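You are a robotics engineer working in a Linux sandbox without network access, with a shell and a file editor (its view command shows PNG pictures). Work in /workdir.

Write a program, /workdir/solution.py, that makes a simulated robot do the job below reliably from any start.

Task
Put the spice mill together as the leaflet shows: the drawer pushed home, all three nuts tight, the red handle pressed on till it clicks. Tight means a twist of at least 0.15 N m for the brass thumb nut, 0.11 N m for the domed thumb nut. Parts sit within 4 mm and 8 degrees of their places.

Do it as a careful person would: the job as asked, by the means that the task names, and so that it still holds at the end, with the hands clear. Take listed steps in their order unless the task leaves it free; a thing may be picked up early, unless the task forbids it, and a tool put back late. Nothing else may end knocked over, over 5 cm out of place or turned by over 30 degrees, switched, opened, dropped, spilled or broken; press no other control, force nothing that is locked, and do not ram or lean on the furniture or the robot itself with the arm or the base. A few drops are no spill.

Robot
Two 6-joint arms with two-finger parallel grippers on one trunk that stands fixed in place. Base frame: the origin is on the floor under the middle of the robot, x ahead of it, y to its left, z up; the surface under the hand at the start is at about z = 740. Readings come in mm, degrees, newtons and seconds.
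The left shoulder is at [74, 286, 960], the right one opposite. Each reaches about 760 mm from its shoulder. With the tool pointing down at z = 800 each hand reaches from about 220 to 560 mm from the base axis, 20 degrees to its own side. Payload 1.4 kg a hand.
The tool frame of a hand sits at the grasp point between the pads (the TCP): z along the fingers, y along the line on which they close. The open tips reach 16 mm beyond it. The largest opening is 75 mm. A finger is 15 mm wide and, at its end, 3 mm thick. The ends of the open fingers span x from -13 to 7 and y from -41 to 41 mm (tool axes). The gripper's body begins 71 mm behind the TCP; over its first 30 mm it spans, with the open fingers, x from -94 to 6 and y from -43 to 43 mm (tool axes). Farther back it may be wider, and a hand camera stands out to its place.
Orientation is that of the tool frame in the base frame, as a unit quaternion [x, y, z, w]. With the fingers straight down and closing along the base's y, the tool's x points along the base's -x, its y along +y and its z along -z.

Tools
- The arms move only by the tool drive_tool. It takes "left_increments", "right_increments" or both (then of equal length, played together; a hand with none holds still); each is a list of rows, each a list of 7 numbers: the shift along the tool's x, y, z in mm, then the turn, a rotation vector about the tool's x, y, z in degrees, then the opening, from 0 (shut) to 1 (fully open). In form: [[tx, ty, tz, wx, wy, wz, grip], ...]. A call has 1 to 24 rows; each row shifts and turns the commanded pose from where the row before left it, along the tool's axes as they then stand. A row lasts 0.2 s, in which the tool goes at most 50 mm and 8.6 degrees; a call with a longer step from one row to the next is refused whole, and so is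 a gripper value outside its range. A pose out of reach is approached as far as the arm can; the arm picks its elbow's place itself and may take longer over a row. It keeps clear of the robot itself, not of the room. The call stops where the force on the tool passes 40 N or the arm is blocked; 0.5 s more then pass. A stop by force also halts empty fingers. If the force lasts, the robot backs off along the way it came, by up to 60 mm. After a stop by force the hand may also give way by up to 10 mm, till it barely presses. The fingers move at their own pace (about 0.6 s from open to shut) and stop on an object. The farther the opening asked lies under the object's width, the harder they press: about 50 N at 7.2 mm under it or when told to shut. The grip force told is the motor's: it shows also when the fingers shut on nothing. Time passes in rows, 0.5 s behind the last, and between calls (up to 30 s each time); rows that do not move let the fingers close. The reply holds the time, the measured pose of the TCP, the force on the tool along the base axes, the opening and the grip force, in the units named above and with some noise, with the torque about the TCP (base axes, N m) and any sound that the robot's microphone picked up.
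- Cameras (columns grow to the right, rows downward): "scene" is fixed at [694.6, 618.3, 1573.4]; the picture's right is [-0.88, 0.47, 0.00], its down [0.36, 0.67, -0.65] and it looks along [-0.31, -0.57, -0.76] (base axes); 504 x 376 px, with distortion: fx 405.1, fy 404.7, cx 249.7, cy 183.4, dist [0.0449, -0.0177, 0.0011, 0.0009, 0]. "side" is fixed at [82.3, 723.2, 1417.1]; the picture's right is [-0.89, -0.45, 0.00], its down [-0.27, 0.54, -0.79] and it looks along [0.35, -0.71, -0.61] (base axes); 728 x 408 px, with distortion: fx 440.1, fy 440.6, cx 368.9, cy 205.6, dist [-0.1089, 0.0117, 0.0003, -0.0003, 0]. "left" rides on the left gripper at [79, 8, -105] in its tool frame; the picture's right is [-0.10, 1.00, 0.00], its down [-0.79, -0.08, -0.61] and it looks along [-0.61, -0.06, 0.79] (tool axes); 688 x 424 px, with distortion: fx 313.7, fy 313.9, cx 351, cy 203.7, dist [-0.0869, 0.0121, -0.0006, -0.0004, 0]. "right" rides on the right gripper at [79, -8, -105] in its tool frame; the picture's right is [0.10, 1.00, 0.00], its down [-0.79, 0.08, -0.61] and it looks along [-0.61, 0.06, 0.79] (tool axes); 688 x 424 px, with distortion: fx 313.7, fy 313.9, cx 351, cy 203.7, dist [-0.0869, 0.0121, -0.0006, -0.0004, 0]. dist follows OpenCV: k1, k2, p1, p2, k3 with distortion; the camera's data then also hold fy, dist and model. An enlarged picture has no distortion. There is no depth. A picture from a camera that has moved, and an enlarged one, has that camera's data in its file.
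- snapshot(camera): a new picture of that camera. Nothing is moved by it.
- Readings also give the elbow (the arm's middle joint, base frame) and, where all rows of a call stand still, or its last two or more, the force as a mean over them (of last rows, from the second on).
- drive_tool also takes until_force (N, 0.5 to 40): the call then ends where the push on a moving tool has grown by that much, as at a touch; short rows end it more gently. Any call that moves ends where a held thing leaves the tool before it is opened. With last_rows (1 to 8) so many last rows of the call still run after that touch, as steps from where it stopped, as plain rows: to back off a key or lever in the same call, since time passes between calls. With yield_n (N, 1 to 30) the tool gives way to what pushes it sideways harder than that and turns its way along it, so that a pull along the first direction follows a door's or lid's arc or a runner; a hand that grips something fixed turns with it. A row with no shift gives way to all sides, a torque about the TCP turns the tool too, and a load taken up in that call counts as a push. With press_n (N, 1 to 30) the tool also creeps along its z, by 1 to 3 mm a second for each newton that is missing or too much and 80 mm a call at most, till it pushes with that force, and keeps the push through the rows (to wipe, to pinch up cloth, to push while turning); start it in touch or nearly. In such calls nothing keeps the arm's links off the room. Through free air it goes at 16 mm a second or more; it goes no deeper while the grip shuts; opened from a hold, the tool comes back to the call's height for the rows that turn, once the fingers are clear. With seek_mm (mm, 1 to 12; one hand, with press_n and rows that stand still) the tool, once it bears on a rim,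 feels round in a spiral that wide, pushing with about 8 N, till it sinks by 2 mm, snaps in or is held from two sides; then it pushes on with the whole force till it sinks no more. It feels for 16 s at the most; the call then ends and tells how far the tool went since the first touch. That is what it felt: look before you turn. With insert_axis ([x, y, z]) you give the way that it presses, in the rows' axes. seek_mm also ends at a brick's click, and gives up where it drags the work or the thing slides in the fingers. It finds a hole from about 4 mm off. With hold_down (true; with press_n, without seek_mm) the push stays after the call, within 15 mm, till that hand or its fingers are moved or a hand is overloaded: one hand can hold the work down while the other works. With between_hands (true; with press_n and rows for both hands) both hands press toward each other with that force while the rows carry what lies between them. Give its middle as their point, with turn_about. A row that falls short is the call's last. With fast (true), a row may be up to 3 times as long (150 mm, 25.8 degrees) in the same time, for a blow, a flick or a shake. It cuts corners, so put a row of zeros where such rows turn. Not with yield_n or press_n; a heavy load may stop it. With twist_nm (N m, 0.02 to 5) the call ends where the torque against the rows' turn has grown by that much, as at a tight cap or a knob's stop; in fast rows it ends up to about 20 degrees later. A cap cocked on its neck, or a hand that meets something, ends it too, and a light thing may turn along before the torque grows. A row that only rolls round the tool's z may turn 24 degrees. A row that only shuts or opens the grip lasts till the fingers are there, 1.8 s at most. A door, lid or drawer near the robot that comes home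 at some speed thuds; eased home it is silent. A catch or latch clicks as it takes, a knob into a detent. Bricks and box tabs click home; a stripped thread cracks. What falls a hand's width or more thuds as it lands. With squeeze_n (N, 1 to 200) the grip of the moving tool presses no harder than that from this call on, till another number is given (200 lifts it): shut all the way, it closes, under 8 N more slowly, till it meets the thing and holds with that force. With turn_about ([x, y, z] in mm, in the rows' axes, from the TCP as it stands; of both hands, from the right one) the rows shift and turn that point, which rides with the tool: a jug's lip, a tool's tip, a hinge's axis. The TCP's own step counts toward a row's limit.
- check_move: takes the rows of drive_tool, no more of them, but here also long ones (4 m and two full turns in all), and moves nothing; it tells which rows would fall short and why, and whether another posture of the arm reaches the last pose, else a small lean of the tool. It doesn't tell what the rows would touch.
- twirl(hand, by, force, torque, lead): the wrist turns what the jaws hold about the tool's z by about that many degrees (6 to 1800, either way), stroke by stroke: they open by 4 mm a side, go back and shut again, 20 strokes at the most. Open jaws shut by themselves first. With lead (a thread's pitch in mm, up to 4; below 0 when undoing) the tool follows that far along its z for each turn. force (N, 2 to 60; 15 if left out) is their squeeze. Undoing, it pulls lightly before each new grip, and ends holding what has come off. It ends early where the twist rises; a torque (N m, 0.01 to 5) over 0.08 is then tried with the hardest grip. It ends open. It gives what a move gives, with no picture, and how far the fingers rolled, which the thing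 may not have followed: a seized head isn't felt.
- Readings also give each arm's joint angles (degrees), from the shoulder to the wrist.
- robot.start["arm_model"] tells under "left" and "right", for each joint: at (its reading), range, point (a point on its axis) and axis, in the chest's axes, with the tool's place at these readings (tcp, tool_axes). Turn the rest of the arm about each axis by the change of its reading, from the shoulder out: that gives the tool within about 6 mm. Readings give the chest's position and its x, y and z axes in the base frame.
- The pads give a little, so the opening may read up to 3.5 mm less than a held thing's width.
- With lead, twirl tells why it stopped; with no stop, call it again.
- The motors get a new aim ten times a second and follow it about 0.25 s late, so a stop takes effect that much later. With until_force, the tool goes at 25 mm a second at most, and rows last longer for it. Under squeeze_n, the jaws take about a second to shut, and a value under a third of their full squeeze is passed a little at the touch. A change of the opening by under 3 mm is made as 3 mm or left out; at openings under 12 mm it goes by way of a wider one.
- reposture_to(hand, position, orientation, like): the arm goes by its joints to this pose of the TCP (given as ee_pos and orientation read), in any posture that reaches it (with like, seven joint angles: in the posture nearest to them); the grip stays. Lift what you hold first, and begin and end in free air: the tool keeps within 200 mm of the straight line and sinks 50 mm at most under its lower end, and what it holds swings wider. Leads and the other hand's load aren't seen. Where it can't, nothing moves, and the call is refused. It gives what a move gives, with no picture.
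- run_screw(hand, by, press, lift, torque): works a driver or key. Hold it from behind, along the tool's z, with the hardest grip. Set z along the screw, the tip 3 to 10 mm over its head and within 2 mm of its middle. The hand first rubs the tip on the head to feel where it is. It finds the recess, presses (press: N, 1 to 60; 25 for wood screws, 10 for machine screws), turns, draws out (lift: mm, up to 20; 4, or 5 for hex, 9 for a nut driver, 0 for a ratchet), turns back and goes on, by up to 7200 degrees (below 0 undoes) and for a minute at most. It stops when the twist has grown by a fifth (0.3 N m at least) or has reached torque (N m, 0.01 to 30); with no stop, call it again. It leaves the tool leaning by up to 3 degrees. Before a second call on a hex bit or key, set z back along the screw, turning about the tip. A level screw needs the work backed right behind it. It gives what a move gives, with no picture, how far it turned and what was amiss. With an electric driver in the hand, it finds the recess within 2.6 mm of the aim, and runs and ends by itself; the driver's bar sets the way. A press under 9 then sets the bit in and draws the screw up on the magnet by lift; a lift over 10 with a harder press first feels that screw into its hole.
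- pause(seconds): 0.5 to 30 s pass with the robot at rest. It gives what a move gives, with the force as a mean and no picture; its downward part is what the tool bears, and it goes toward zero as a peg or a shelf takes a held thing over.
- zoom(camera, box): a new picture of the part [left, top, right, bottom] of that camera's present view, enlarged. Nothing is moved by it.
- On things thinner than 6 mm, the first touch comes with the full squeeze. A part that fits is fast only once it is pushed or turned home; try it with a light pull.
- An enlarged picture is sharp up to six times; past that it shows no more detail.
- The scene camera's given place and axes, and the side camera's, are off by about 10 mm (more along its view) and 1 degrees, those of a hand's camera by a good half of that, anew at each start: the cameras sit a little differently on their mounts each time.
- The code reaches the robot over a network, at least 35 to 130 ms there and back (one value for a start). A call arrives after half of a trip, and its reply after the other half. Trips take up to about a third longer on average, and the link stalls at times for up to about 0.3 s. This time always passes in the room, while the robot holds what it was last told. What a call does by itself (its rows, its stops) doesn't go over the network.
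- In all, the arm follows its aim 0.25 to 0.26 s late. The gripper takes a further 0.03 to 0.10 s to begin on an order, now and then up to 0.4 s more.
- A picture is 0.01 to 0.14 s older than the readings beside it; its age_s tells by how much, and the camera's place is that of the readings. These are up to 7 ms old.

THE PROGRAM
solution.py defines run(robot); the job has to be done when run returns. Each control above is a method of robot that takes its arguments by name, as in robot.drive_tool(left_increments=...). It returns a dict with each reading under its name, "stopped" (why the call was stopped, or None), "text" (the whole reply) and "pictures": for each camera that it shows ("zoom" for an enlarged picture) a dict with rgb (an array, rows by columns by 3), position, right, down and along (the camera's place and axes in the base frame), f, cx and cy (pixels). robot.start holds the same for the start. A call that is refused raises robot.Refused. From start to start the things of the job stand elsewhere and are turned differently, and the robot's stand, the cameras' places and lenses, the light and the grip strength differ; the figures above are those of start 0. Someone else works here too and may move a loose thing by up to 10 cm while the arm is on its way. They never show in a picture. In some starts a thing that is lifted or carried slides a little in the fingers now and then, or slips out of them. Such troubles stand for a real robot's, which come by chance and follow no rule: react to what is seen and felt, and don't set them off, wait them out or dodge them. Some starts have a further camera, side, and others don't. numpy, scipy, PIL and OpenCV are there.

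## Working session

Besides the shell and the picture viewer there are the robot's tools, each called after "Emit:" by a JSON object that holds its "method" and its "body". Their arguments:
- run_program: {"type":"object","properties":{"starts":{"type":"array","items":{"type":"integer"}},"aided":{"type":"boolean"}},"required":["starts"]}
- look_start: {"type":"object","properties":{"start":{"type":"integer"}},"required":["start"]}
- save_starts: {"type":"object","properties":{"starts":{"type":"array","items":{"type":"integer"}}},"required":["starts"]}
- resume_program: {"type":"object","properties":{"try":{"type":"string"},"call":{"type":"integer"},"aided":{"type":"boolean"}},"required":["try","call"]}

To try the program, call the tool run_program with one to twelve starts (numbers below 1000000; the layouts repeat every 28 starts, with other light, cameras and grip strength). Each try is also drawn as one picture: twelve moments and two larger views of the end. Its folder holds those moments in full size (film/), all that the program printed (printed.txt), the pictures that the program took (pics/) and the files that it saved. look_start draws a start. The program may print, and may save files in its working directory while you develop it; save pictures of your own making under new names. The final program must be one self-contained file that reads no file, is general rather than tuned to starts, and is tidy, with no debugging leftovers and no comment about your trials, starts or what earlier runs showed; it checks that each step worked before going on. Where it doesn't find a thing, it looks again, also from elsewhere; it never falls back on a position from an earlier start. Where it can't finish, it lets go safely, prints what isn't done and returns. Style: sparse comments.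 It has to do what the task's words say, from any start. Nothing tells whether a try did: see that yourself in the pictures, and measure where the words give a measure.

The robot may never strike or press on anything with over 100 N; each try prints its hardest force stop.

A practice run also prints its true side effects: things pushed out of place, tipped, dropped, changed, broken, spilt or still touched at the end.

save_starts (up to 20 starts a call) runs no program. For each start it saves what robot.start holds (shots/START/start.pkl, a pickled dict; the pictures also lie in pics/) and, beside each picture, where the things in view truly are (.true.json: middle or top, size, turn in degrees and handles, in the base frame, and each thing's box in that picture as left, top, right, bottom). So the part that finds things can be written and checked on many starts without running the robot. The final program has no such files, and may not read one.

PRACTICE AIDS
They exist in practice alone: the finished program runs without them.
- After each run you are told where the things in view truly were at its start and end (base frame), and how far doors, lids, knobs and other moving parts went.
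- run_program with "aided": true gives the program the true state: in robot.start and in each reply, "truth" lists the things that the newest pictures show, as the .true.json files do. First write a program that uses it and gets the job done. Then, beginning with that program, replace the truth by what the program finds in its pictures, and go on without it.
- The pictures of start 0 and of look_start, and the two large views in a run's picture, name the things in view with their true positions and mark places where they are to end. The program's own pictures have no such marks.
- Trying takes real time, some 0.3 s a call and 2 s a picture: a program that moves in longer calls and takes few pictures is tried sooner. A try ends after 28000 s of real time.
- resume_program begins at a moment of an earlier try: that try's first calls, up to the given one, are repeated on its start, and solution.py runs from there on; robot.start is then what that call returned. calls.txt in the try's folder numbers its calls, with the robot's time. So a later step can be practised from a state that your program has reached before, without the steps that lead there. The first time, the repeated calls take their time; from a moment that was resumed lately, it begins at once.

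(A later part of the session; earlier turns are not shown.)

```bash
cd /workdir; cat src/b_calib.py src/c_fit.py
```

```text
# ---------------------------------------------------------------- self-calibration

def table_features(view):
    """Features of the picture as it would look from straight above: table places, rays and descriptors."""
    scale, reach = 0.9, 400
    ticks = np.arange(-reach, reach, scale)
    corner = view.pose[:2, 3] + 120 * unit(view.pose[:2, 2]) - reach
    x, y = np.meshgrid(ticks + reach + corner[0], ticks + reach + corner[1])
    uv = view.project(np.dstack([x, y, np.full_like(x, TABLE)]))
    clear = view.sample(view.clear(8), uv) * view.inside(uv)
    clear = cv2.erode(clear, np.ones((11, 11))) * (np.hypot(x - view.pose[0, 3], y - view.pose[1, 3]) < 460)
    grey = view.sample(np.log(cv2.cvtColor(view.rgb, cv2.COLOR_RGB2GRAY).astype(np.float32) + 10), uv)
    grey = cv2.GaussianBlur(grey, (0, 0), 1) - cv2.GaussianBlur(grey, (0, 0), 9)
    grey = (128 + 100 * np.tanh(grey / 0.06)).astype(np.uint8)
    sift = cv2.SIFT_create(2500, contrastThreshold=0.02)
    points = [cv2.KeyPoint(*at, size, 0, 0, octave) for at, (size, octave) in
              {k.pt: (k.size, k.octave) for k in sift.detect(grey, clear)}.items()]
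    points, descriptors = sift.compute(grey, points)
    xy = np.array([k.pt for k in points]) * scale + corner
    return xy, view.rays(view.project(np.c_[xy, np.full(len(xy), TABLE)])), descriptors


def match_views(views):
    """Pairs of rays that meet on the table: (first view, second view, first ray, second ray)."""
    features = [table_features(v) for v in views]
    random, found = np.random.default_rng(0), []
    for i, j in itertools.combinations(range(len(views)), 2):
        (xa, ra, da), (xb, rb, db) = features[i], features[j]
        near = np.hypot(*(xa.T[:, :, None] - xb.T[:, None]).astype(np.float32)) < (50 if views[i].hand is views[j].hand else 80)
        unlike = np.where(near, (da * da).sum(1)[:, None] + (db * db).sum(1) - 2 * da @ db.T, np.inf)
        best = np.argpartition(unlike, 1, axis=1)[:, :2]
        first, second = np.take_along_axis(unlike, best, 1).T
        a = np.flatnonzero((first < 0.56 * second) & np.isfinite(second))
        if len(a) < 15:
            continue
        agree = cv2.findHomography(xa[a], xb[best[a, 0]], cv2.RANSAC, 2.5)[1]
        if agree is not None and agree.sum() >= 15:
            a = random.permutation(a[agree.ravel() > 0])[:50]
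            found.append((np.full(len(a), i), np.full(len(a), j), ra[a], rb[best[a, 0]]))
    if len(found) < len(views):
        raise Trouble('the table shows too little to calibrate the arms on')
    return [np.concatenate(column) for column in zip(*found)]


def transfer_error(A, B, a, b, height):
    """How far each ray of A, followed to the table, misses its ray in B (pixels), and the other way round."""
    def miss(A, B, a, b):
        ray = np.einsum('nij,nj->ni', A[:, :3, :3], a)
        spot = A[:, :3, 3] + ray * (height - A[:, 2, 3:]) / ray[:, 2:]
        seen = np.einsum('nji,nj->ni', B[:, :3, :3], spot - B[:, :3, 3])
        return (seen[:, :2] / seen[:, 2:] - b[:, :2]) * 314
    return np.c_[miss(A, B, a, b), miss(B, A, b, a)]


def calibrate(hands, views):
    """Finds the joints' offsets and sag that make all views of the table agree."""
    first, second, a, b = match_views(views)
    count, own = len(views), 21
    spread = np.r_[np.tile([2, 1, 1, 1.5, 2.5, 3, 1, 0.5, 1, 0.15, 0.15, 0.01, 0.1, 0.06, 0.08, 3, 3, 3, 0.4, 0.8, 0.01], len(hands)),
                   np.tile([0.15, 0.25, 0.25, 0.25, 0.05, 0.05, 0.05], count)]
    extra = own * len(hands)

    def camera(x, k):
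        hand = views[k].hand
        mine, each = x[own * hands.index(hand):][:own], x[extra + 7 * k:][:7]
        hand.offsets, hand.tip = mine[:6], twist(mine[6:12])
        hand.sag = np.r_[0, mine[12:15] + (0.45, 0.25, 0.73), 0.9, 0]
        hand.root = frame(hand.kin.base) @ twist(mine[15:]) @ frame(-hand.kin.base)
        return hand.true(views[k].reading, each[0]) @ hand.camera @ twist(each[1:])

    x = np.zeros(len(spread))
    nudges = [twist(1e-3 * e) for e in np.eye(6)]
    for scale in (40, 20, 10, 6, 4, 3, 2, 1.5, 1.5, 1.5):
        poses = np.array([camera(x, k) for k in range(count)])
        chain = np.zeros((count, 6, len(x)))
        for k in range(count):
            start = own * hands.index(views[k].hand)
            for n in (*range(start, start + own), *range(extra + 7 * k, extra + 7 * k + 7)):
                change = inv(poses[k]) @ camera(x + 1e-2 * (np.arange(len(x)) == n), k)
                chain[k, :, n] = np.r_[change[:3, 3], rotvec(change)] * 1e2
        A, B = poses[first], poses[second]
        error = transfer_error(A, B, a, b, TABLE)
        slopes = np.stack([transfer_error(A @ d, B, a, b, TABLE) for d in nudges] +
                          [transfer_error(A, B @ d, a, b, TABLE) for d in nudges], axis=2)
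        slopes = (slopes - error[..., None]) * 1e3
        weight = 0.1 / (1 + (error ** 2).sum(1) / scale ** 2) ** 2
        index = np.c_[first[:, None] * 6 + np.arange(6), second[:, None] * 6 + np.arange(6)]
        H, g = np.zeros((6 * count, 6 * count)), np.zeros(6 * count)
        np.add.at(H, (index[:, :, None], index[:, None]), np.einsum('nki,nkj,n->nij', slopes, slopes, weight))
        np.add.at(g, index, np.einsum('nki,nk,n->ni', slopes, error, weight))
        chain = chain.reshape(6 * count, -1)
        x = x - np.linalg.solve(chain.T @ H @ chain + np.diag(spread ** -2.0), chain.T @ g + x / spread ** 2)
    for k, view in enumerate(views):
        view.hand.locate(view, camera(x, k))
    good = np.linalg.norm(error, axis=1) < 2.5
    note('calib', round(good.mean(), 2), good.sum(), x[:extra].reshape(2, -1), x[extra:].reshape(-1, 7).std(0))
    if good.mean() < 0.4:
        raise Trouble('the views of the table do not agree')


def find_mount(hand, view):
    """Finds where the camera sits from a picture of the open fingers. Tells whether they showed."""
    view.pose, view.blocks = hand.nominal, []
    fingers, seen = fit(Shape(*finger_pair(view.width), crease=180), [view], np.eye(4), (5, 4, 6, 0.4, 0.4, 0.4))
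    hand.camera = inv(fingers) @ hand.nominal
    return seen > 0.6


# ---------------------------------------------------------------- fitting shapes to pictures

def loft(rings, T=np.eye(4)):
    """Mesh through anticlockwise rings of points that run up the outside and down the inside."""
    count, sides = np.shape(rings)[:2]
    here = np.arange(count * sides)
    beside = here - here % sides + (here + 1) % sides
    faces = np.r_[np.c_[here, beside, beside + sides], np.c_[here, beside + sides, here + sides]]
    return apply(T, np.reshape(rings, (-1, 3))), faces % len(here)


def solid(rings, T=np.eye(4)):
    ends = [np.broadcast_to(np.mean(ring, axis=0), np.shape(ring)) for ring in (rings[0], rings[-1])]
    return loft([ends[0], *rings, ends[1]], T)


def lathe(profile, T=np.eye(4), sides=28):
    """Round mesh with the given (radius, height) profile."""
    circle = np.array([direction(360 * k / sides) for k in range(sides)]) * (1 + 3.3 / sides ** 2)
    return loft([circle * r + UP * z for r, z in profile], T)


def block(x, y, z, corner=0.0, inset=None, T=np.eye(4)):
    """Box with rounded upright edges. With insets, one for each height in z, its walls follow that profile."""
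    def ring(height, inset):
        radius = max(corner - inset, 0.01)
        return [(x[i] + (1 - 2 * i) * (inset + radius), y[j] + (1 - 2 * j) * (inset + radius), height) + radius * direction(90 * k + a)
                for k, (i, j) in enumerate(((1, 1), (0, 1), (0, 0), (1, 0))) for a in ((0, 30, 60, 90) if corner else (45,))]
    return solid([ring(*level) for level in zip(z, inset or (0, 0))], T)


class Shape:
    """A triangle mesh that knows which of its edges show from where."""

    def __init__(self, *pieces, crease=38):
        starts = np.cumsum([0] + [len(points) for points, _ in pieces])
        self.points = np.vstack([points for points, _ in pieces])
        faces = np.vstack([faces + start for (_, faces), start in zip(pieces, starts)])
        a, b, c = self.points[faces.T]
        normals = np.cross(b - a, c - a)
        real = np.linalg.norm(normals, axis=1) > 1e-6
        self.faces, self.normals = faces[real], unit(normals[real])
        ends = np.sort(self.faces[:, [0, 1, 1, 2, 2, 0]].reshape(-1, 2), axis=1)
        order = np.lexsort(ends.T)
        pair = np.flatnonzero((ends[order[1:]] == ends[order[:-1]]).all(1))
        self.edges, self.sides = ends[order[pair]], np.c_[order[pair], order[pair + 1]] // 3
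        self.sharp = np.prod(self.normals[self.sides], axis=1).sum(1) < np.cos(np.radians(crease))

    def at(self, T):
        return apply(T, self.points), self.faces

    def outline(self, eye, spacing):
        """Evenly spaced spots on the edges that face the eye: their edges' ends and how far along they lie."""
        facing = (((eye - self.points[self.faces[:, 0]]) * self.normals).sum(1) > 0)[self.sides]
        ends = self.edges[(facing[:, 0] != facing[:, 1]) | self.sharp & facing[:, 0]]
        a, b = unit(self.points[ends.T] - eye)
        length = np.r_[0, np.cumsum(np.linalg.norm(a - b, axis=1) + 1e-9)]
        spots = np.interp(np.arange(spacing / 2, length[-1], spacing), length, np.arange(len(length)))
        return ends[spots.astype(int)], (spots % 1)[:, None]


def hidden(eye, P, pieces):
    """Which of the points lie behind one of the meshes."""
    corners = np.vstack([points[faces] for points, faces in pieces]) - eye
    volume = np.linalg.det(corners)
    inverse = np.linalg.inv(corners[volume < -1e-3]).astype(np.float32)
    a, b, c = (P - eye).astype(np.float32) @ inverse.transpose(2, 1, 0)
    return ((np.minimum(np.minimum(a, b), c) >= 0) & (a + b + c > 1.004)).any(1)


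class Edges:
    """The spots on a shape's edges that a view should show."""

    def __init__(self, view, shape, T, others=(), spacing=6.0, most=400):
        eye = view.pose[:3, 3]
        self.view = view
        span = np.ptp(shape.points, axis=0).max() / norm(eye - apply(T, shape.points.mean(0)))
        ends, share = shape.outline(apply(inv(T), eye), min(spacing / view.f[0], span / 9))
        a, b = shape.points[ends.T]
        P = a + share * (b - a)
        keep = np.flatnonzero(view.inside(view.project(apply(T, P)), 4))
        keep = keep[::len(keep) // (2 * most) + 1]
        keep = keep[~hidden(eye, apply(T, P[keep]), [shape.at(T), *view.blocks, *others])]
        self.ends, self.share, self.P, self.along = ends[keep], share[keep], P[keep], unit(b - a)[keep]
        self.place(T)

    def place(self, T):
        self.uv = self.view.project(apply(T, self.P))
        self.tangent = unit(self.view.project(apply(T, self.P + 0.1 * self.along)) - self.uv)
        self.normal = self.tangent[:, ::-1] * (1, -1)

    def slopes(self, T):
        """Pixels by which each spot moves for each of the six small motions of the shape."""
        return np.stack([self.view.project(apply(T @ nudge, self.P)) - self.uv for nudge in NUDGES], axis=2) * 1e3

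    def search(self, level, reach):
        """Colour steps across each spot: where they lie (pixels) and how clear they are (0 to 1)."""
        size, t = 2 ** level, np.arange(-reach - 2, reach + 3)
        across = self.uv[:, None] / size + self.normal[:, None] * t[:, None]
        strip = sum(self.view.sample(self.view.level(level), across + s * self.tangent[:, None]) for s in (-2.5, -1.2, 0, 1.2, 2.5)) / 5
        step = np.linalg.norm(strip[:, 2:] - strip[:, :-2], axis=2)
        before, step, after = step[:, :-2], step[:, 1:-1], step[:, 2:]
        contrast = step / (strip[:, 2:-2].mean(2) + 40)
        clear = (step > before) * (step >= after) * contrast ** 2 / (contrast ** 2 + 0.09 ** 2)
        return size * (t[2:-2] + np.clip((after - before) / (2 * (2 * step - before - after) + 1e-6), -0.5, 0.5)), clear


NUDGES = [twist(1e-3 * e) for e in np.eye(6)]


def slide(edges, T, spread, level, count):
    """Different poses that line a shape up with the picture, sought by trial over its whole likely range."""
    gradient, some = edges.view.gradient(level), slice(None, None, len(edges.P) // 120 + 1)
    uv, normal = edges.uv[some, None] / 2 ** level, edges.normal[some, None].astype(np.float32)
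    slopes = edges.slopes(T)[some] * spread / 2 ** level
    metric = np.einsum('nij,nik->jk', slopes, slopes) / len(uv)
    jitter = np.linalg.cholesky(np.linalg.inv(metric + 4 * np.eye(6))).T
    random = np.random.default_rng(0)
    steps = random.normal(size=(4000, 6)) * random.uniform(0.3, 1.5, (4000, 1))
    for size in (2.0, 1.2, 0.7, 0.0):
        score = edge_strength(edges.view.sample(gradient, uv + (slopes @ steps.T).transpose(0, 2, 1)), normal).mean(0)
        ranked, best = steps[np.argsort(0.004 * (steps ** 2).sum(1) - score)], []
        while len(ranked) and len(best) < (40 if size else count):
            best.append(ranked[0])
            ranked = ranked[((ranked - ranked[0]) @ metric * (ranked - ranked[0])).sum(1) > (1 if size else 4)]
        steps = np.r_[best, np.repeat(best, 25, axis=0) + size * random.normal(size=(25 * len(best), 6)) @ jitter]
    return [T @ twist(step * spread) for step in best]


def edge_strength(gradient, normal):
    """How clearly (0 to 1) a picture's gradient shows an edge with this normal."""
    x, y = normal[..., 0], normal[..., 1]
    power = np.maximum(gradient[..., 0] * (x * x - y * y) + gradient[..., 1] * 2 * x * y - 0.5 * gradient[..., 2], 0)
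    return power / (power + 0.002 + 0.2 * gradient[..., 2])


def snap(shape, views, guess, T, spread, others, levels):
    """Draws a shape onto the nearest edges. Returns its pose and the share of its edges that show there."""
    for level in levels:
        found = [e for e in (Edges(view, shape, T, others) for view in views) if len(e.P)]
        if not found:
            return T, 0.0
        across = np.vstack([np.einsum('nij,ni->nj', e.slopes(T), e.normal) for e in found])
        places, clear = (np.vstack(column) for column in zip(*(e.search(level, 6) for e in found)))
        off = inv(guess) @ T
        off, x = np.r_[off[:3, 3], rotvec(off)], np.zeros(6)
        for blur in np.array([2.5, 2.5, 2, 1.5, 1.2, 1, 0.8, 0.8]) * 2 ** level:
            near = clear * np.exp(-0.5 * ((places - (across @ x)[:, None]) / blur) ** 2)
            weight = near / (near.sum(1, keepdims=True) + 0.15) * 0.1 / blur ** 2
            x = np.linalg.solve(across.T * weight.sum(1) @ across + np.diag(spread ** -2), across.T @ (weight * places).sum(1) - off / spread ** 2)
        T = T @ twist(x)
    return T, float((clear * np.exp(-0.5 * ((places - (across @ x)[:, None]) / 1.3) ** 2)).max(1).mean())


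def fit(shape, views, guess, spread, others=(), tries=3):
    """Pose of a shape from its edges in the views, and the share of them that show.
    Spread tells how far it may lie from the guess, in its own axes."""
    spread, edges = np.array(spread, float), Edges(views[-1], shape, guess, others)
    if len(edges.P) < 12:
        return guess, 0.0
    top = int(np.clip(np.log2(np.ptp(edges.uv, axis=0).max() / 45), 0, 2))
    starts = [guess] + (slide(edges, guess, spread, top, tries) if tries else [])
    T = max((snap(shape, views, guess, T, spread, others, (top, max(top - 1, 0))) for T in starts), key=lambda found: found[1])[0]
    return snap(shape, views, guess, T, spread, others, (0, 0))


def refit(pieces, views, pivot, spread, others=(), tries=3):
    """The motion that brings meshes onto their edges in the views. Spread is given in the pivot's axes."""
    shape = Shape(*[(apply(inv(pivot), points), faces) for points, faces in pieces])
    T, seen = fit(shape, views, pivot, spread, others, tries)
    return T @ inv(pivot), seen
```

```bash
cd /workdir; cat src/d_shapes.py src/e_bench.py
```

```text
# ---------------------------------------------------------------- the gripper and the parts

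FINGER = np.array([(-70, -90, 2.5, 24), (-50.1, -61.4, 2.5, 23.86), (-30, -46.9, 2.2, 15.61), (-10.4, -28.5, 0.58, 7.64), (16, -6.4, 0, 2.84)])
HOUSINGS = np.array([((-94, -45, -120), (7, 45, -59)), ((-80, -36, -150), (-8, 36, -120)), ((-134, -90, -230), (46, 90, -140)),
                     ((66, -25, -131), (103, 25, -93)), ((-14, -15, -135), (70, 15, -105))], float)
AROUND = range(0, 360, 15)
LEANS = (-20, -10, 0, 10, 18, 26, 34, 42)
SIDEWAYS = (-90, -60, -50, 50, 60, 75, 90)


def finger_pair(width):
    rings = np.array([[(6, inner, z), (6, outer, z), (3 + back / 2, outer, z), (back, inner + 2, z), (back, inner, z)]
                      for z, back, inner, outer in FINGER]) + (0, width / 2, 0)
    return solid(rings), solid(rings[:, ::-1] * (1, -1, 1))


def gripper(width):
    return Shape(*finger_pair(width), block((-94, 7), (-45, 45), (-100, -59)))


def box_distance(P, low, high):
    return np.maximum(low - P, P - high).max(1)


def gripper_distance(P, shut, opened):
    """Distance of points in the tool frame from the hand, with the fingers anywhere between two widths."""
    x, y, z = P.T
    back, outer = np.interp(z, FINGER[:, 0], FINGER[:, 1]), np.interp(z, FINGER[:, 0], FINGER[:, 3])
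    finger = np.max([z - 16, -80 - z, x - 6, 0.77 * (back - x), shut / 2 - abs(y), 0.93 * (abs(y) - opened / 2 - outer)], axis=0)
    return np.min([finger, *(box_distance(P, *box) for box in HOUSINGS)], axis=0)


def gripper_corners(width):
    tips = [(x, side * (width / 2 + y), z) for z, back, inner, outer in FINGER[[0, 4]] for x in (back, 6) for y in (0, outer) for side in (1, -1)]
    return np.array(tips + [corner for box in HOUSINGS for corner in itertools.product(*box.T)])


def surface_points(piece, spacing=4.0):
    points, faces = piece
    a, b, c = points[faces.T]
    size = np.cumsum(np.linalg.norm(np.cross(b - a, c - a), axis=1) / 2 + 1e-9)
    chosen = np.searchsorted(size, np.arange(0, size[-1], spacing ** 2))
    shares = np.random.default_rng(0).dirichlet((0.6, 0.6, 0.6), len(chosen))
    return np.einsum('nk,nkj->nj', shares, points[faces[chosen]])


def disc_profile(inner, outer, height, inside, outside):
    """A ring with chamfers of the given sizes."""
    lower = [(inner, inside), (inner + inside, 0), (outer - outside, 0), (outer, outside)]
    return lower + [(r, height - z) for r, z in lower[::-1]]


def peg(radius, low, high, T):
    return lathe([(0, low), (radius, low), (radius, high - 0.8), (radius - 0.8, high), (0, high)], T, 14)


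def rim(radius, height, T=np.eye(4)):
    """The edge of a hole in a flat top."""
    return lathe([(radius, height), (radius + 0.01, height), (radius, height + 0.02)], T)


Grip = collections.namedtuple('Grip', 'pose width lean')


def grips(point, width, floor, beyond=5.0, yaws=AROUND, leans=LEANS):
    """Tool poses that pinch a part at a point, with the tips past it but above the floor."""
    found = []
    for yaw, lean in itertools.product(yaws, leans):
        room = (point[2] - floor - 6.2 * abs(np.sin(np.radians(lean)))) / np.cos(np.radians(min(abs(lean), 85)))
        found.append(Grip(pointing(point, yaw, lean) @ shift(z=np.clip(room, 1.5, beyond) - 16), width, lean))
    return found


# Colours as the logarithms of green, of red over green and of blue over green.
WALNUT, PINE, STEEL, IRON = (4.1, 0.34, -0.29), (4.55, 0.25, -0.36), (4.5, 0.08, -0.1), (3.75, 0.01, -0.02)
BRASS, WHITE, RED, GREEN, CREAM = (4.45, 0.28, -1.04), (4.95, 0.05, -0.09), (3.9, 0.95, -0.11), (4.6, -0.12, -0.19), (5.1, 0.08, -0.12)


class Part:
    """A thing of the job. Its origin is at the foot of its axis; once it is on the mill, seat is its pose there."""

    def __init__(self, name, pieces, colour, weight=0.0, grips=(), spin=True, flips=False):
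        self.name, self.shape, self.colour, self.weight = name, Shape(*pieces), colour, weight
        self.grips, self.spin, self.flips = grips, spin, flips
        self.cloud = surface_points(self.shape.at(np.eye(4)))
        self.box = np.array([self.shape.points.min(0), self.shape.points.max(0)])
        self.height, self.radius = self.box[1, 2], np.linalg.norm(self.shape.points[:, :2], axis=1).max()
        self.pose = self.seat = None

    @property
    def middle(self):
        return apply(self.pose, self.box.mean(0))

    @property
    def mesh(self):
        return self.shape.at(self.pose)

    def corners(self, T):
        return apply(T, list(itertools.product(*self.box.T)))


STUDS = (shift(-54, 54), shift(54, -54))
CRANK = shift(z=147) @ turn(z=-90)
PIN = shift(88)


def make_parts():
    both, turns = LEANS + SIDEWAYS, (np.eye(4), turn(z=180))
    body = [block((-64, 72), (-72, 72), (0, 12), 2), block((-70.2, 70.2), (-70.2, 70.2), (66, 76), 6.5),
            block((-62.2, 62), (47.4, 61.8), (12, 66)), block((-62.2, 62), (-61.8, -47.4), (12, 66)),
            block((50, 61.9), (-47.4, 47.4), (12, 66)), rim(20.5, 76), *(peg(2.85, 76, 100.2, T) for T in STUDS)]
    drawer = [block((-7.7, 0), (-52.8, 52.8), (0, 41.3), 1),
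              block((0, 100.2), (-46.1, 46.1), (0, 2, 33.4, 35, 36, 36, 35, 33.4, 4.4), 3, (1, 0, 0, 0.4, 1.8, 3.5, 4.9, 5.3, 5.3)),
              lathe([(0, 0), (4.7, 0), (4.7, 6.3), (8.8, 9.2), (8.8, 18.7), (7.3, 20.2), (0, 20.2)], shift(-7.7, 0, 21.2) @ turn(y=-90), 16)]
    hopper = [lathe([(25.5, 0), (31.05, 0), (31.05, 13), (29.2, 13), (41.9, 35.8), (38.8, 35.8), (25.5, 13)], sides=36),
              lathe([(4.2, 34.5), (10.1, 34.5), (10.1, 49.3), (9.4, 50), (5.7, 50), (4.2, 48.5)], sides=20),
              *(block((9, 41), (-4, 4), (34.4, 38.2), T=T) for T in turns), *(block((28, 88), (-12.05, 12.05), (0, 3.5), 6.3, T=T) for T in turns),
              *(rim(3.55, 3.5, T @ shift(76.4)) for T in turns)]
    crank = [lathe([(4.1, 0), (11.03, 0), (11.03, 15.1), (10.33, 15.8), (5.05, 15.8), (4.1, 14.85)]), block((8, 95.8), (-6.7, 6.7), (0, 5), 1),
             peg(2.92, 5, 23.6, PIN)]
    ring = [(14.7, 0), (19, 0), (20, 1), (20, 16), (24.5, 16), (24.5, 27), (23.5, 28), (18.95, 28), (14.7, 15.8)]
    spindle = [(0, 0), (3, 0), (3, 10), (13.5, 10), (8, 29.3), (3.93, 29.3), (3.93, 109.7), (2.85, 110.4), (2.85, 122.8), (2.05, 123.6), (0, 123.6)]
    nut = [(3.3, 0), (7.7, 0), (7.7, 7.3), (11.25, 7.3), (11.25, 19.3), (11, 20), (4.16, 20), (3.3, 19.15)]
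    wheel = [(4.47, 0), (16.7, 0), (16.7, 8.55), (16.58, 9), (5.28, 9), (4.47, 8.2)]
    dome = [(3.2, 0.8), (4.05, 0), (10.4, 0), (10.9, 0.5), (10.9, 13.7), (10.65, 13.9), (10, 16.7), (8.05, 19.7), (4.8, 22), (0, 23), (0, 10), (3.2, 10)]
    handle = [(3, 1.5), (4.5, 0), (8.9, 0), (12.92, 10), (13, 18), (11.96, 26), (7.85, 31.2), (4, 32.6), (0, 33), (0, 19), (3, 19)]
    walls = [g for y in (43.5, -43.5) for g in grips((45, y, 30), 5.3, 0, 10, (0, 180))]
    walls += grips((-1.2, -20, 33), 13, 0, 8, (90,)) + grips((-1.2, 20, 33), 13, 0, 8, (270,))
    ledges = [g for y in (45.3, -45.3) for g in grips((0, y, 72), 49.7, 0, 6, (0, 180))]
    washer = [lathe(disc_profile(3.55, 10.5, 3, 0.6, 0.5))]
    parts = [Part('body', body, WALNUT, 0, ledges, spin=False),
             Part('spindle', [lathe(spindle, sides=16)], STEEL, 1.05, grips((0, 0, 98), 7.9, 0, 12, leans=both)),
             Part('crank', crank, IRON, 0.8, grips((0, 0, 12), 22, 6, 6), spin=False),
             *(Part(which + ' washer', washer, STEEL, 0.07, grips((0, 0, 2), 21, -2.5, 3), flips=True) for which in ('first', 'second')),
             Part('hopper', hopper, IRON, 3, grips((0, 0, 46), 20.2, 39.5, 7), spin=False),
             Part('drawer', drawer, PINE, 1, walls, spin=False),
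             Part('wheel', [lathe(wheel, sides=36)], BRASS, 0.6, grips((0, 0, 6), 33.6, 1.8, 4.2, leans=both), flips=True),
             *(Part(which + ' brass nut', [lathe(nut)], BRASS, 0.5, grips((0, 0, 14), 22.8, 6, 6, leans=both)) for which in ('first', 'second')),
             Part('handle', [lathe(handle, sides=24)], RED, 0.15, grips((0, 0, 16), 26, 2, 7, leans=both)),
             Part('spacer', [lathe(disc_profile(4.42, 8.02, 12, 0.82, 0.5))], WHITE, 0.02, grips((0, 0, 7.5), 16, 2, 4, leans=both), flips=True),
             Part('ring burr', [lathe(ring, sides=36)], STEEL, 1.5, grips((0, 0, 23.5), 49, 17.5, 6, leans=both)),
             Part('domed nut', [lathe(dome)], STEEL, 0.5, grips((0, 0, 9), 22, 2.5, 5.5, leans=both))]
    parts[0].cloud = parts[0].cloud[np.hypot(*parts[0].cloud.T[:2]) > 20.4]
    return {part.name: part for part in parts}


# ---------------------------------------------------------------- the bench and the ways across it

Option = collections.namedtuple('Option', 'cost hand grip tool pose')
HOVER = 42.0
REGRASP = 5.0


def holders(green, cream):
    """Meshes of the pegs, the cup and the rests that are fixed to the boards."""
    pegs = [lathe([(0, 0), (7, 0), (7, 8), (2.2, 8), (2.2, 14), (0, 14)], cream @ shift(-110, y), 14) for y in (-20, 40)]
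    cup = lathe([(0, 0), (21, 0), (21, 29), (15.5, 29), (15.5, 2), (0, 2)], cream @ shift(100, -105))
    rests = [block((7, 43), (y - 4.5, y + 4.5), (0, 9), T=green) for y in (72.5, 20.5)]
    return [*pegs, cup, block((77, 123), (-128, -82), (0, 5), 4, T=cream), *rests]


def lying(part, spot, yaw):
    """Pose of a round part on its side, with its top towards yaw."""
    return standing(spot + UP * part.radius, yaw) @ turn(y=90) @ shift(z=-part.height / 2)


def cheapest(takes, puts):
    """The cheapest pair of a way to take a part and a way to put it that share their grip."""
    return min(((takes[key].cost + puts[key].cost, takes[key], puts[key]) for key in takes if key in puts),
               key=lambda pair: pair[0], default=(np.inf, None, None))


class Bench:
    """Knows where everything stands and where there is room for the hands."""

    def __init__(self, robot):
        self.hands = [Hand(robot, name) for name in ('left', 'right')]
        self.parts = make_parts()
        self.body = self.parts['body']
        self.body.seat = np.eye(4)
        self.boards, self.holders, self.fixed = [], [], np.zeros((0, 3))
        self.reserved = self.blocked = self.clutter = np.zeros((0, 3))

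    def set_boards(self, green, cream):
        """Takes the poses of the boards' tops. The leaflet leans behind them and the table ends before them."""
        self.boards, self.holders = [green, cream], holders(green, cream)
        self.centre = (green[:3, 3] + cream[:3, 3]) / 2 * (1, 1, 0) + TABLE * UP
        side = np.linspace(-150, 150, 61)
        edge = np.array([p for s in side for e in (-150, 150) for p in ((s, e, 0), (e, s, 0))])
        leaflet = [self.centre + (168 + 0.56 * z, y, z) for z in range(0, 270, 9) for y in range(-216, 217, 9)]
        self.fixed = np.vstack([*(apply(T, edge) for T in self.boards), *map(surface_points, self.holders), leaflet])

    def floor(self, P):
        on_board = sum(np.linalg.norm(np.maximum(np.abs(apply(inv(T), P)[..., :2]) - 130, 0), axis=-1) < 20 for T in self.boards)
        return TABLE + 10 * np.minimum(on_board, 1)

    def placed(self, *but):
        """The parts whose place is known and that no hand holds."""
        return [p for p in self.parts.values() if p.pose is not None and p not in but and all(h.part is not p for h in self.hands)]

    def mill(self):
        return [part for part in self.placed() if part.seat is not None]

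    def set_mill(self, pose):
        for part in self.mill():
            part.pose = pose @ part.seat

    def cloud(self, *but):
        return np.vstack([self.fixed, self.clutter, self.blocked, *(apply(part.pose, part.cloud) for part in self.placed(*but))])

    def gap(self, tool, cloud, shut, opened):
        """Room between the gripper and its surroundings. The finger tips may come close to the table."""
        corners, P = apply(tool, gripper_corners(opened)), apply(inv(moved(tool, 3 * UP)), cloud)
        P = P[(np.abs(P - (-15, 0, -105)) < (140, 110, 145)).all(1)]
        above = corners[:, 2] - self.floor(corners)
        above[8:16] *= 6 if above[8:16].min() > 0 else 1
        return min(above.min(), gripper_distance(P, shut, opened).min(initial=25))

    def travel(self, hand, goal):
        """Moves a hand by the lowest way that is free."""
        start, end, hand.trim = hand.goal, hand.reach(goal), np.zeros(6)
        cloud, widths = self.cloud(), sorted((hand.width, hand.width if hand.part else hand.grip * 75))
        tree = cKDTree(cloud)

        def room(tool):
            gap = self.gap(tool, cloud, *widths)
            if hand.part:
                P = apply(tool @ hand.load, hand.part.cloud[::len(hand.part.cloud) // 300 + 1])
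                gap = min(gap, (P[:, 2] - self.floor(P)).min(), tree.query(P, distance_upper_bound=30)[0].min() - 2)
            return gap

        ends = [(tool[:3, 3], room(tool)) for tool in (hand.pose_at(start), goal)]
        best = (-np.inf, None)
        for height in (0, 830, 860, 895, 930, 970, 1015, 1060):
            path = [start, hand.lifted(start, height), hand.lifted(end, height), end]
            spare = 0.0
            for tool in map(hand.pose_at, hand.steps(path, 14)):
                need = min(15, *(0.6 * gap - 1 + 0.08 * norm(tool[:3, 3] - at) for at, gap in ends))
                spare = min(spare, room(tool) - need)
                if spare < best[0]:
                    break
            best = max(best, (spare, path), key=lambda way: way[0])
            if spare >= 0:
                break
        if best[0] < -2:
            note('tight way', best[0], [g for _, g in ends])
        if best[0] < -12:
            raise Trouble('there is no free way for the %s hand' % hand.name)
        stopped = hand.swing(best[1][1:])
        if stopped:
            raise Trouble('the %s hand was stopped on its way: %s' % (hand.name, stopped))

    def park(self, hand):
        rest = pointing((250, -hand.kin.sign * 440, 990), -hand.kin.sign * 20)
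        if norm(hand.pose[:3, 3] - rest[:3, 3]) > 40:
            self.travel(hand, rest)

    def use(self, hand):
        for other in self.hands:
            if other is not hand:
                self.park(other)

    def options(self, part, poses, away=HOVER * UP, leans=None, tip=0.0, grips=None):
        """For each hand and kind of grip, the best way to hold a part at one of the poses and to move it away.
        With tip, a part held from the side may stand that far askew."""
        reachable, found = [], {}
        for pose, (number, grip) in itertools.product(poses, enumerate(grips or part.grips)):
            if leans is not None and grip.lean not in leans:
                continue
            if tip and abs(grip.lean) > 45:
                heel = pose @ turn(z=heading(grip.pose[:3, 1]) - 90)
                pose = moved(heel @ turn(y=np.sign(grip.lean) * tip) @ inv(heel) @ pose, UP * part.radius * np.sin(np.radians(tip)))
            tool = pose @ grip.pose
            if abs(tool[2, 1]) > 0.32 or tool[2, 2] > 0.05:
                continue
            for hand in self.hands:
                slack = hand.slack(moved(tool, away))
                if slack > 2 and (slack := min(slack, hand.slack(tool))) > 2:
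                    cost = 5 / slack + (angle(tool[:3, 2], -UP) / 45) ** 2 + 20 * tool[2, 1] ** 2 + abs(hand.angles(tool)[5]) / 300
                    reachable.append(((hand.name, grip.lean if part.spin else number), Option(cost, hand, grip, tool, pose)))
        cloud = self.cloud(part)
        cloud = cloud[np.linalg.norm(cloud - poses[0][:3, 3], axis=1) < 330]
        for key, option in sorted(reachable, key=lambda item: item[1].cost):
            if key in found and found[key].cost < option.cost + 0.25:
                continue
            width = option.grip.width
            gap = gripper_distance(apply(inv(option.grip.pose), part.cloud), width + 12, width + 12).min() + 3
            for share in (0, 0.25, 0.55, 1):
                if gap > 2.5:
                    gap = min(gap, self.gap(moved(option.tool, away * share), cloud, width, width + 12))
            cost = option.cost + 12 / max(gap, 1) ** 1.5
            if gap > 2.5 and (key not in found or cost < found[key].cost):
                found[key] = option._replace(cost=cost)
        return found

    def spots(self, part, things):
        """Free, level places for a part, in reach of the hands and apart from each other."""
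        grid = self.centre + [(x, y, 0) for x in range(-160, 101, 15) for y in range(-450, 451, 15)]
        grid[:, 2] = self.floor(grid)
        size = np.ptp(part.box, axis=0)[:2].max() / 2
        level = np.all([self.floor(grid + (min(size, 35) + 12) * direction(a)) == grid[:, 2] for a in range(0, 360, 30)], axis=0)
        room = things.query(grid[:, :2])[0] - size
        reach = np.array([np.linalg.norm((grid - hand.kin.base)[:, :2], axis=1) for hand in self.hands])
        cost = np.maximum(reach - ((470,), (420,)), 0).T @ (0.1, 0.4) + np.maximum(260 - reach, 0).sum(0) - np.minimum(room, 75)
        found = []
        for k in np.argsort(cost):
            if level[k] and room[k] > (22 if part.spin else 0) and all(norm(grid[k] - spot) > 85 for spot in found):
                found.append(grid[k])
        return found[:6 if part.spin else 4]

    def rests(self, part, avoid):
        """Places and attitudes in which a part can be left: for each, the ways to put it there and to take it again."""
        things = np.vstack([self.cloud(part), *avoid])
        things = cKDTree(things[things[:, 2] > TABLE + 11, :2])
        found, upright = [], part.pose[2, 2] > 0.7
        for spot in self.spots(part, things):
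            for yaw in (0,) if part.spin else range(0, 360, 30):
                pose = standing(spot, yaw) @ frame(-part.box.mean(0) * (1, 1, 0))
                if things.query(apply(pose, part.cloud)[:, :2])[0].min() > 9:
                    takes = self.options(part, [pose])
                    tipped = {} if upright else self.options(part, [pose], leans=SIDEWAYS, tip=16)
                    found.append(({**{key: o._replace(cost=o.cost + 1.5) for key, o in tipped.items()}, **takes}, takes))
            for yaw in () if upright or not part.spin else range(0, 360, 45):
                takes = self.options(part, [lying(part, spot, yaw)])
                found.append((takes, takes))
        return found

    def attitudes(self, part):
        """The part's pose, in each of the forms that look alike."""
        pose = part.pose
        if part.spin and abs(pose[2, 2]) < 0.7:
            pose = pose @ turn(z=heading(-pose[2, :3]))
        return [pose, pose @ shift(z=part.height) @ turn(y=180) @ turn(z=180)] if part.flips else [pose]

    def ease(self, part):
        return min((option.cost for option in self.options(part, self.attitudes(part)).values()), default=np.inf)

    def route(self, part, goals):
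        """The first move on the best way to one of the goals: how to take the part, how to put it, and whether that is all."""
        here = self.options(part, self.attitudes(part))
        cost, take, put = cheapest(here, goals or {})
        best = (cost, take, put, True)
        if here and cost > REGRASP + 2:
            rests = self.rests(part, [self.reserved] if goals is None else [])
            onward = [cheapest(takes, goals)[0] if goals is not None else cheapest(takes, takes)[0] / 4 for _, takes in rests]
            if goals is not None:
                onward = [min(rest, *(cheapest(takes, puts)[0] + REGRASP + more for (puts, _), more in zip(rests, onward)))
                          for (_, takes), rest in zip(rests, onward)]
            for (puts, _), rest in zip(rests, onward):
                cost, take, put = cheapest(here, puts)
                best = min(best, (cost + REGRASP + rest, take, put, False), key=lambda way: way[0])
        if best[1] is None or best[0] == np.inf:
            raise Trouble('no grip can move the %s' % part.name)
        return best[1:]
```

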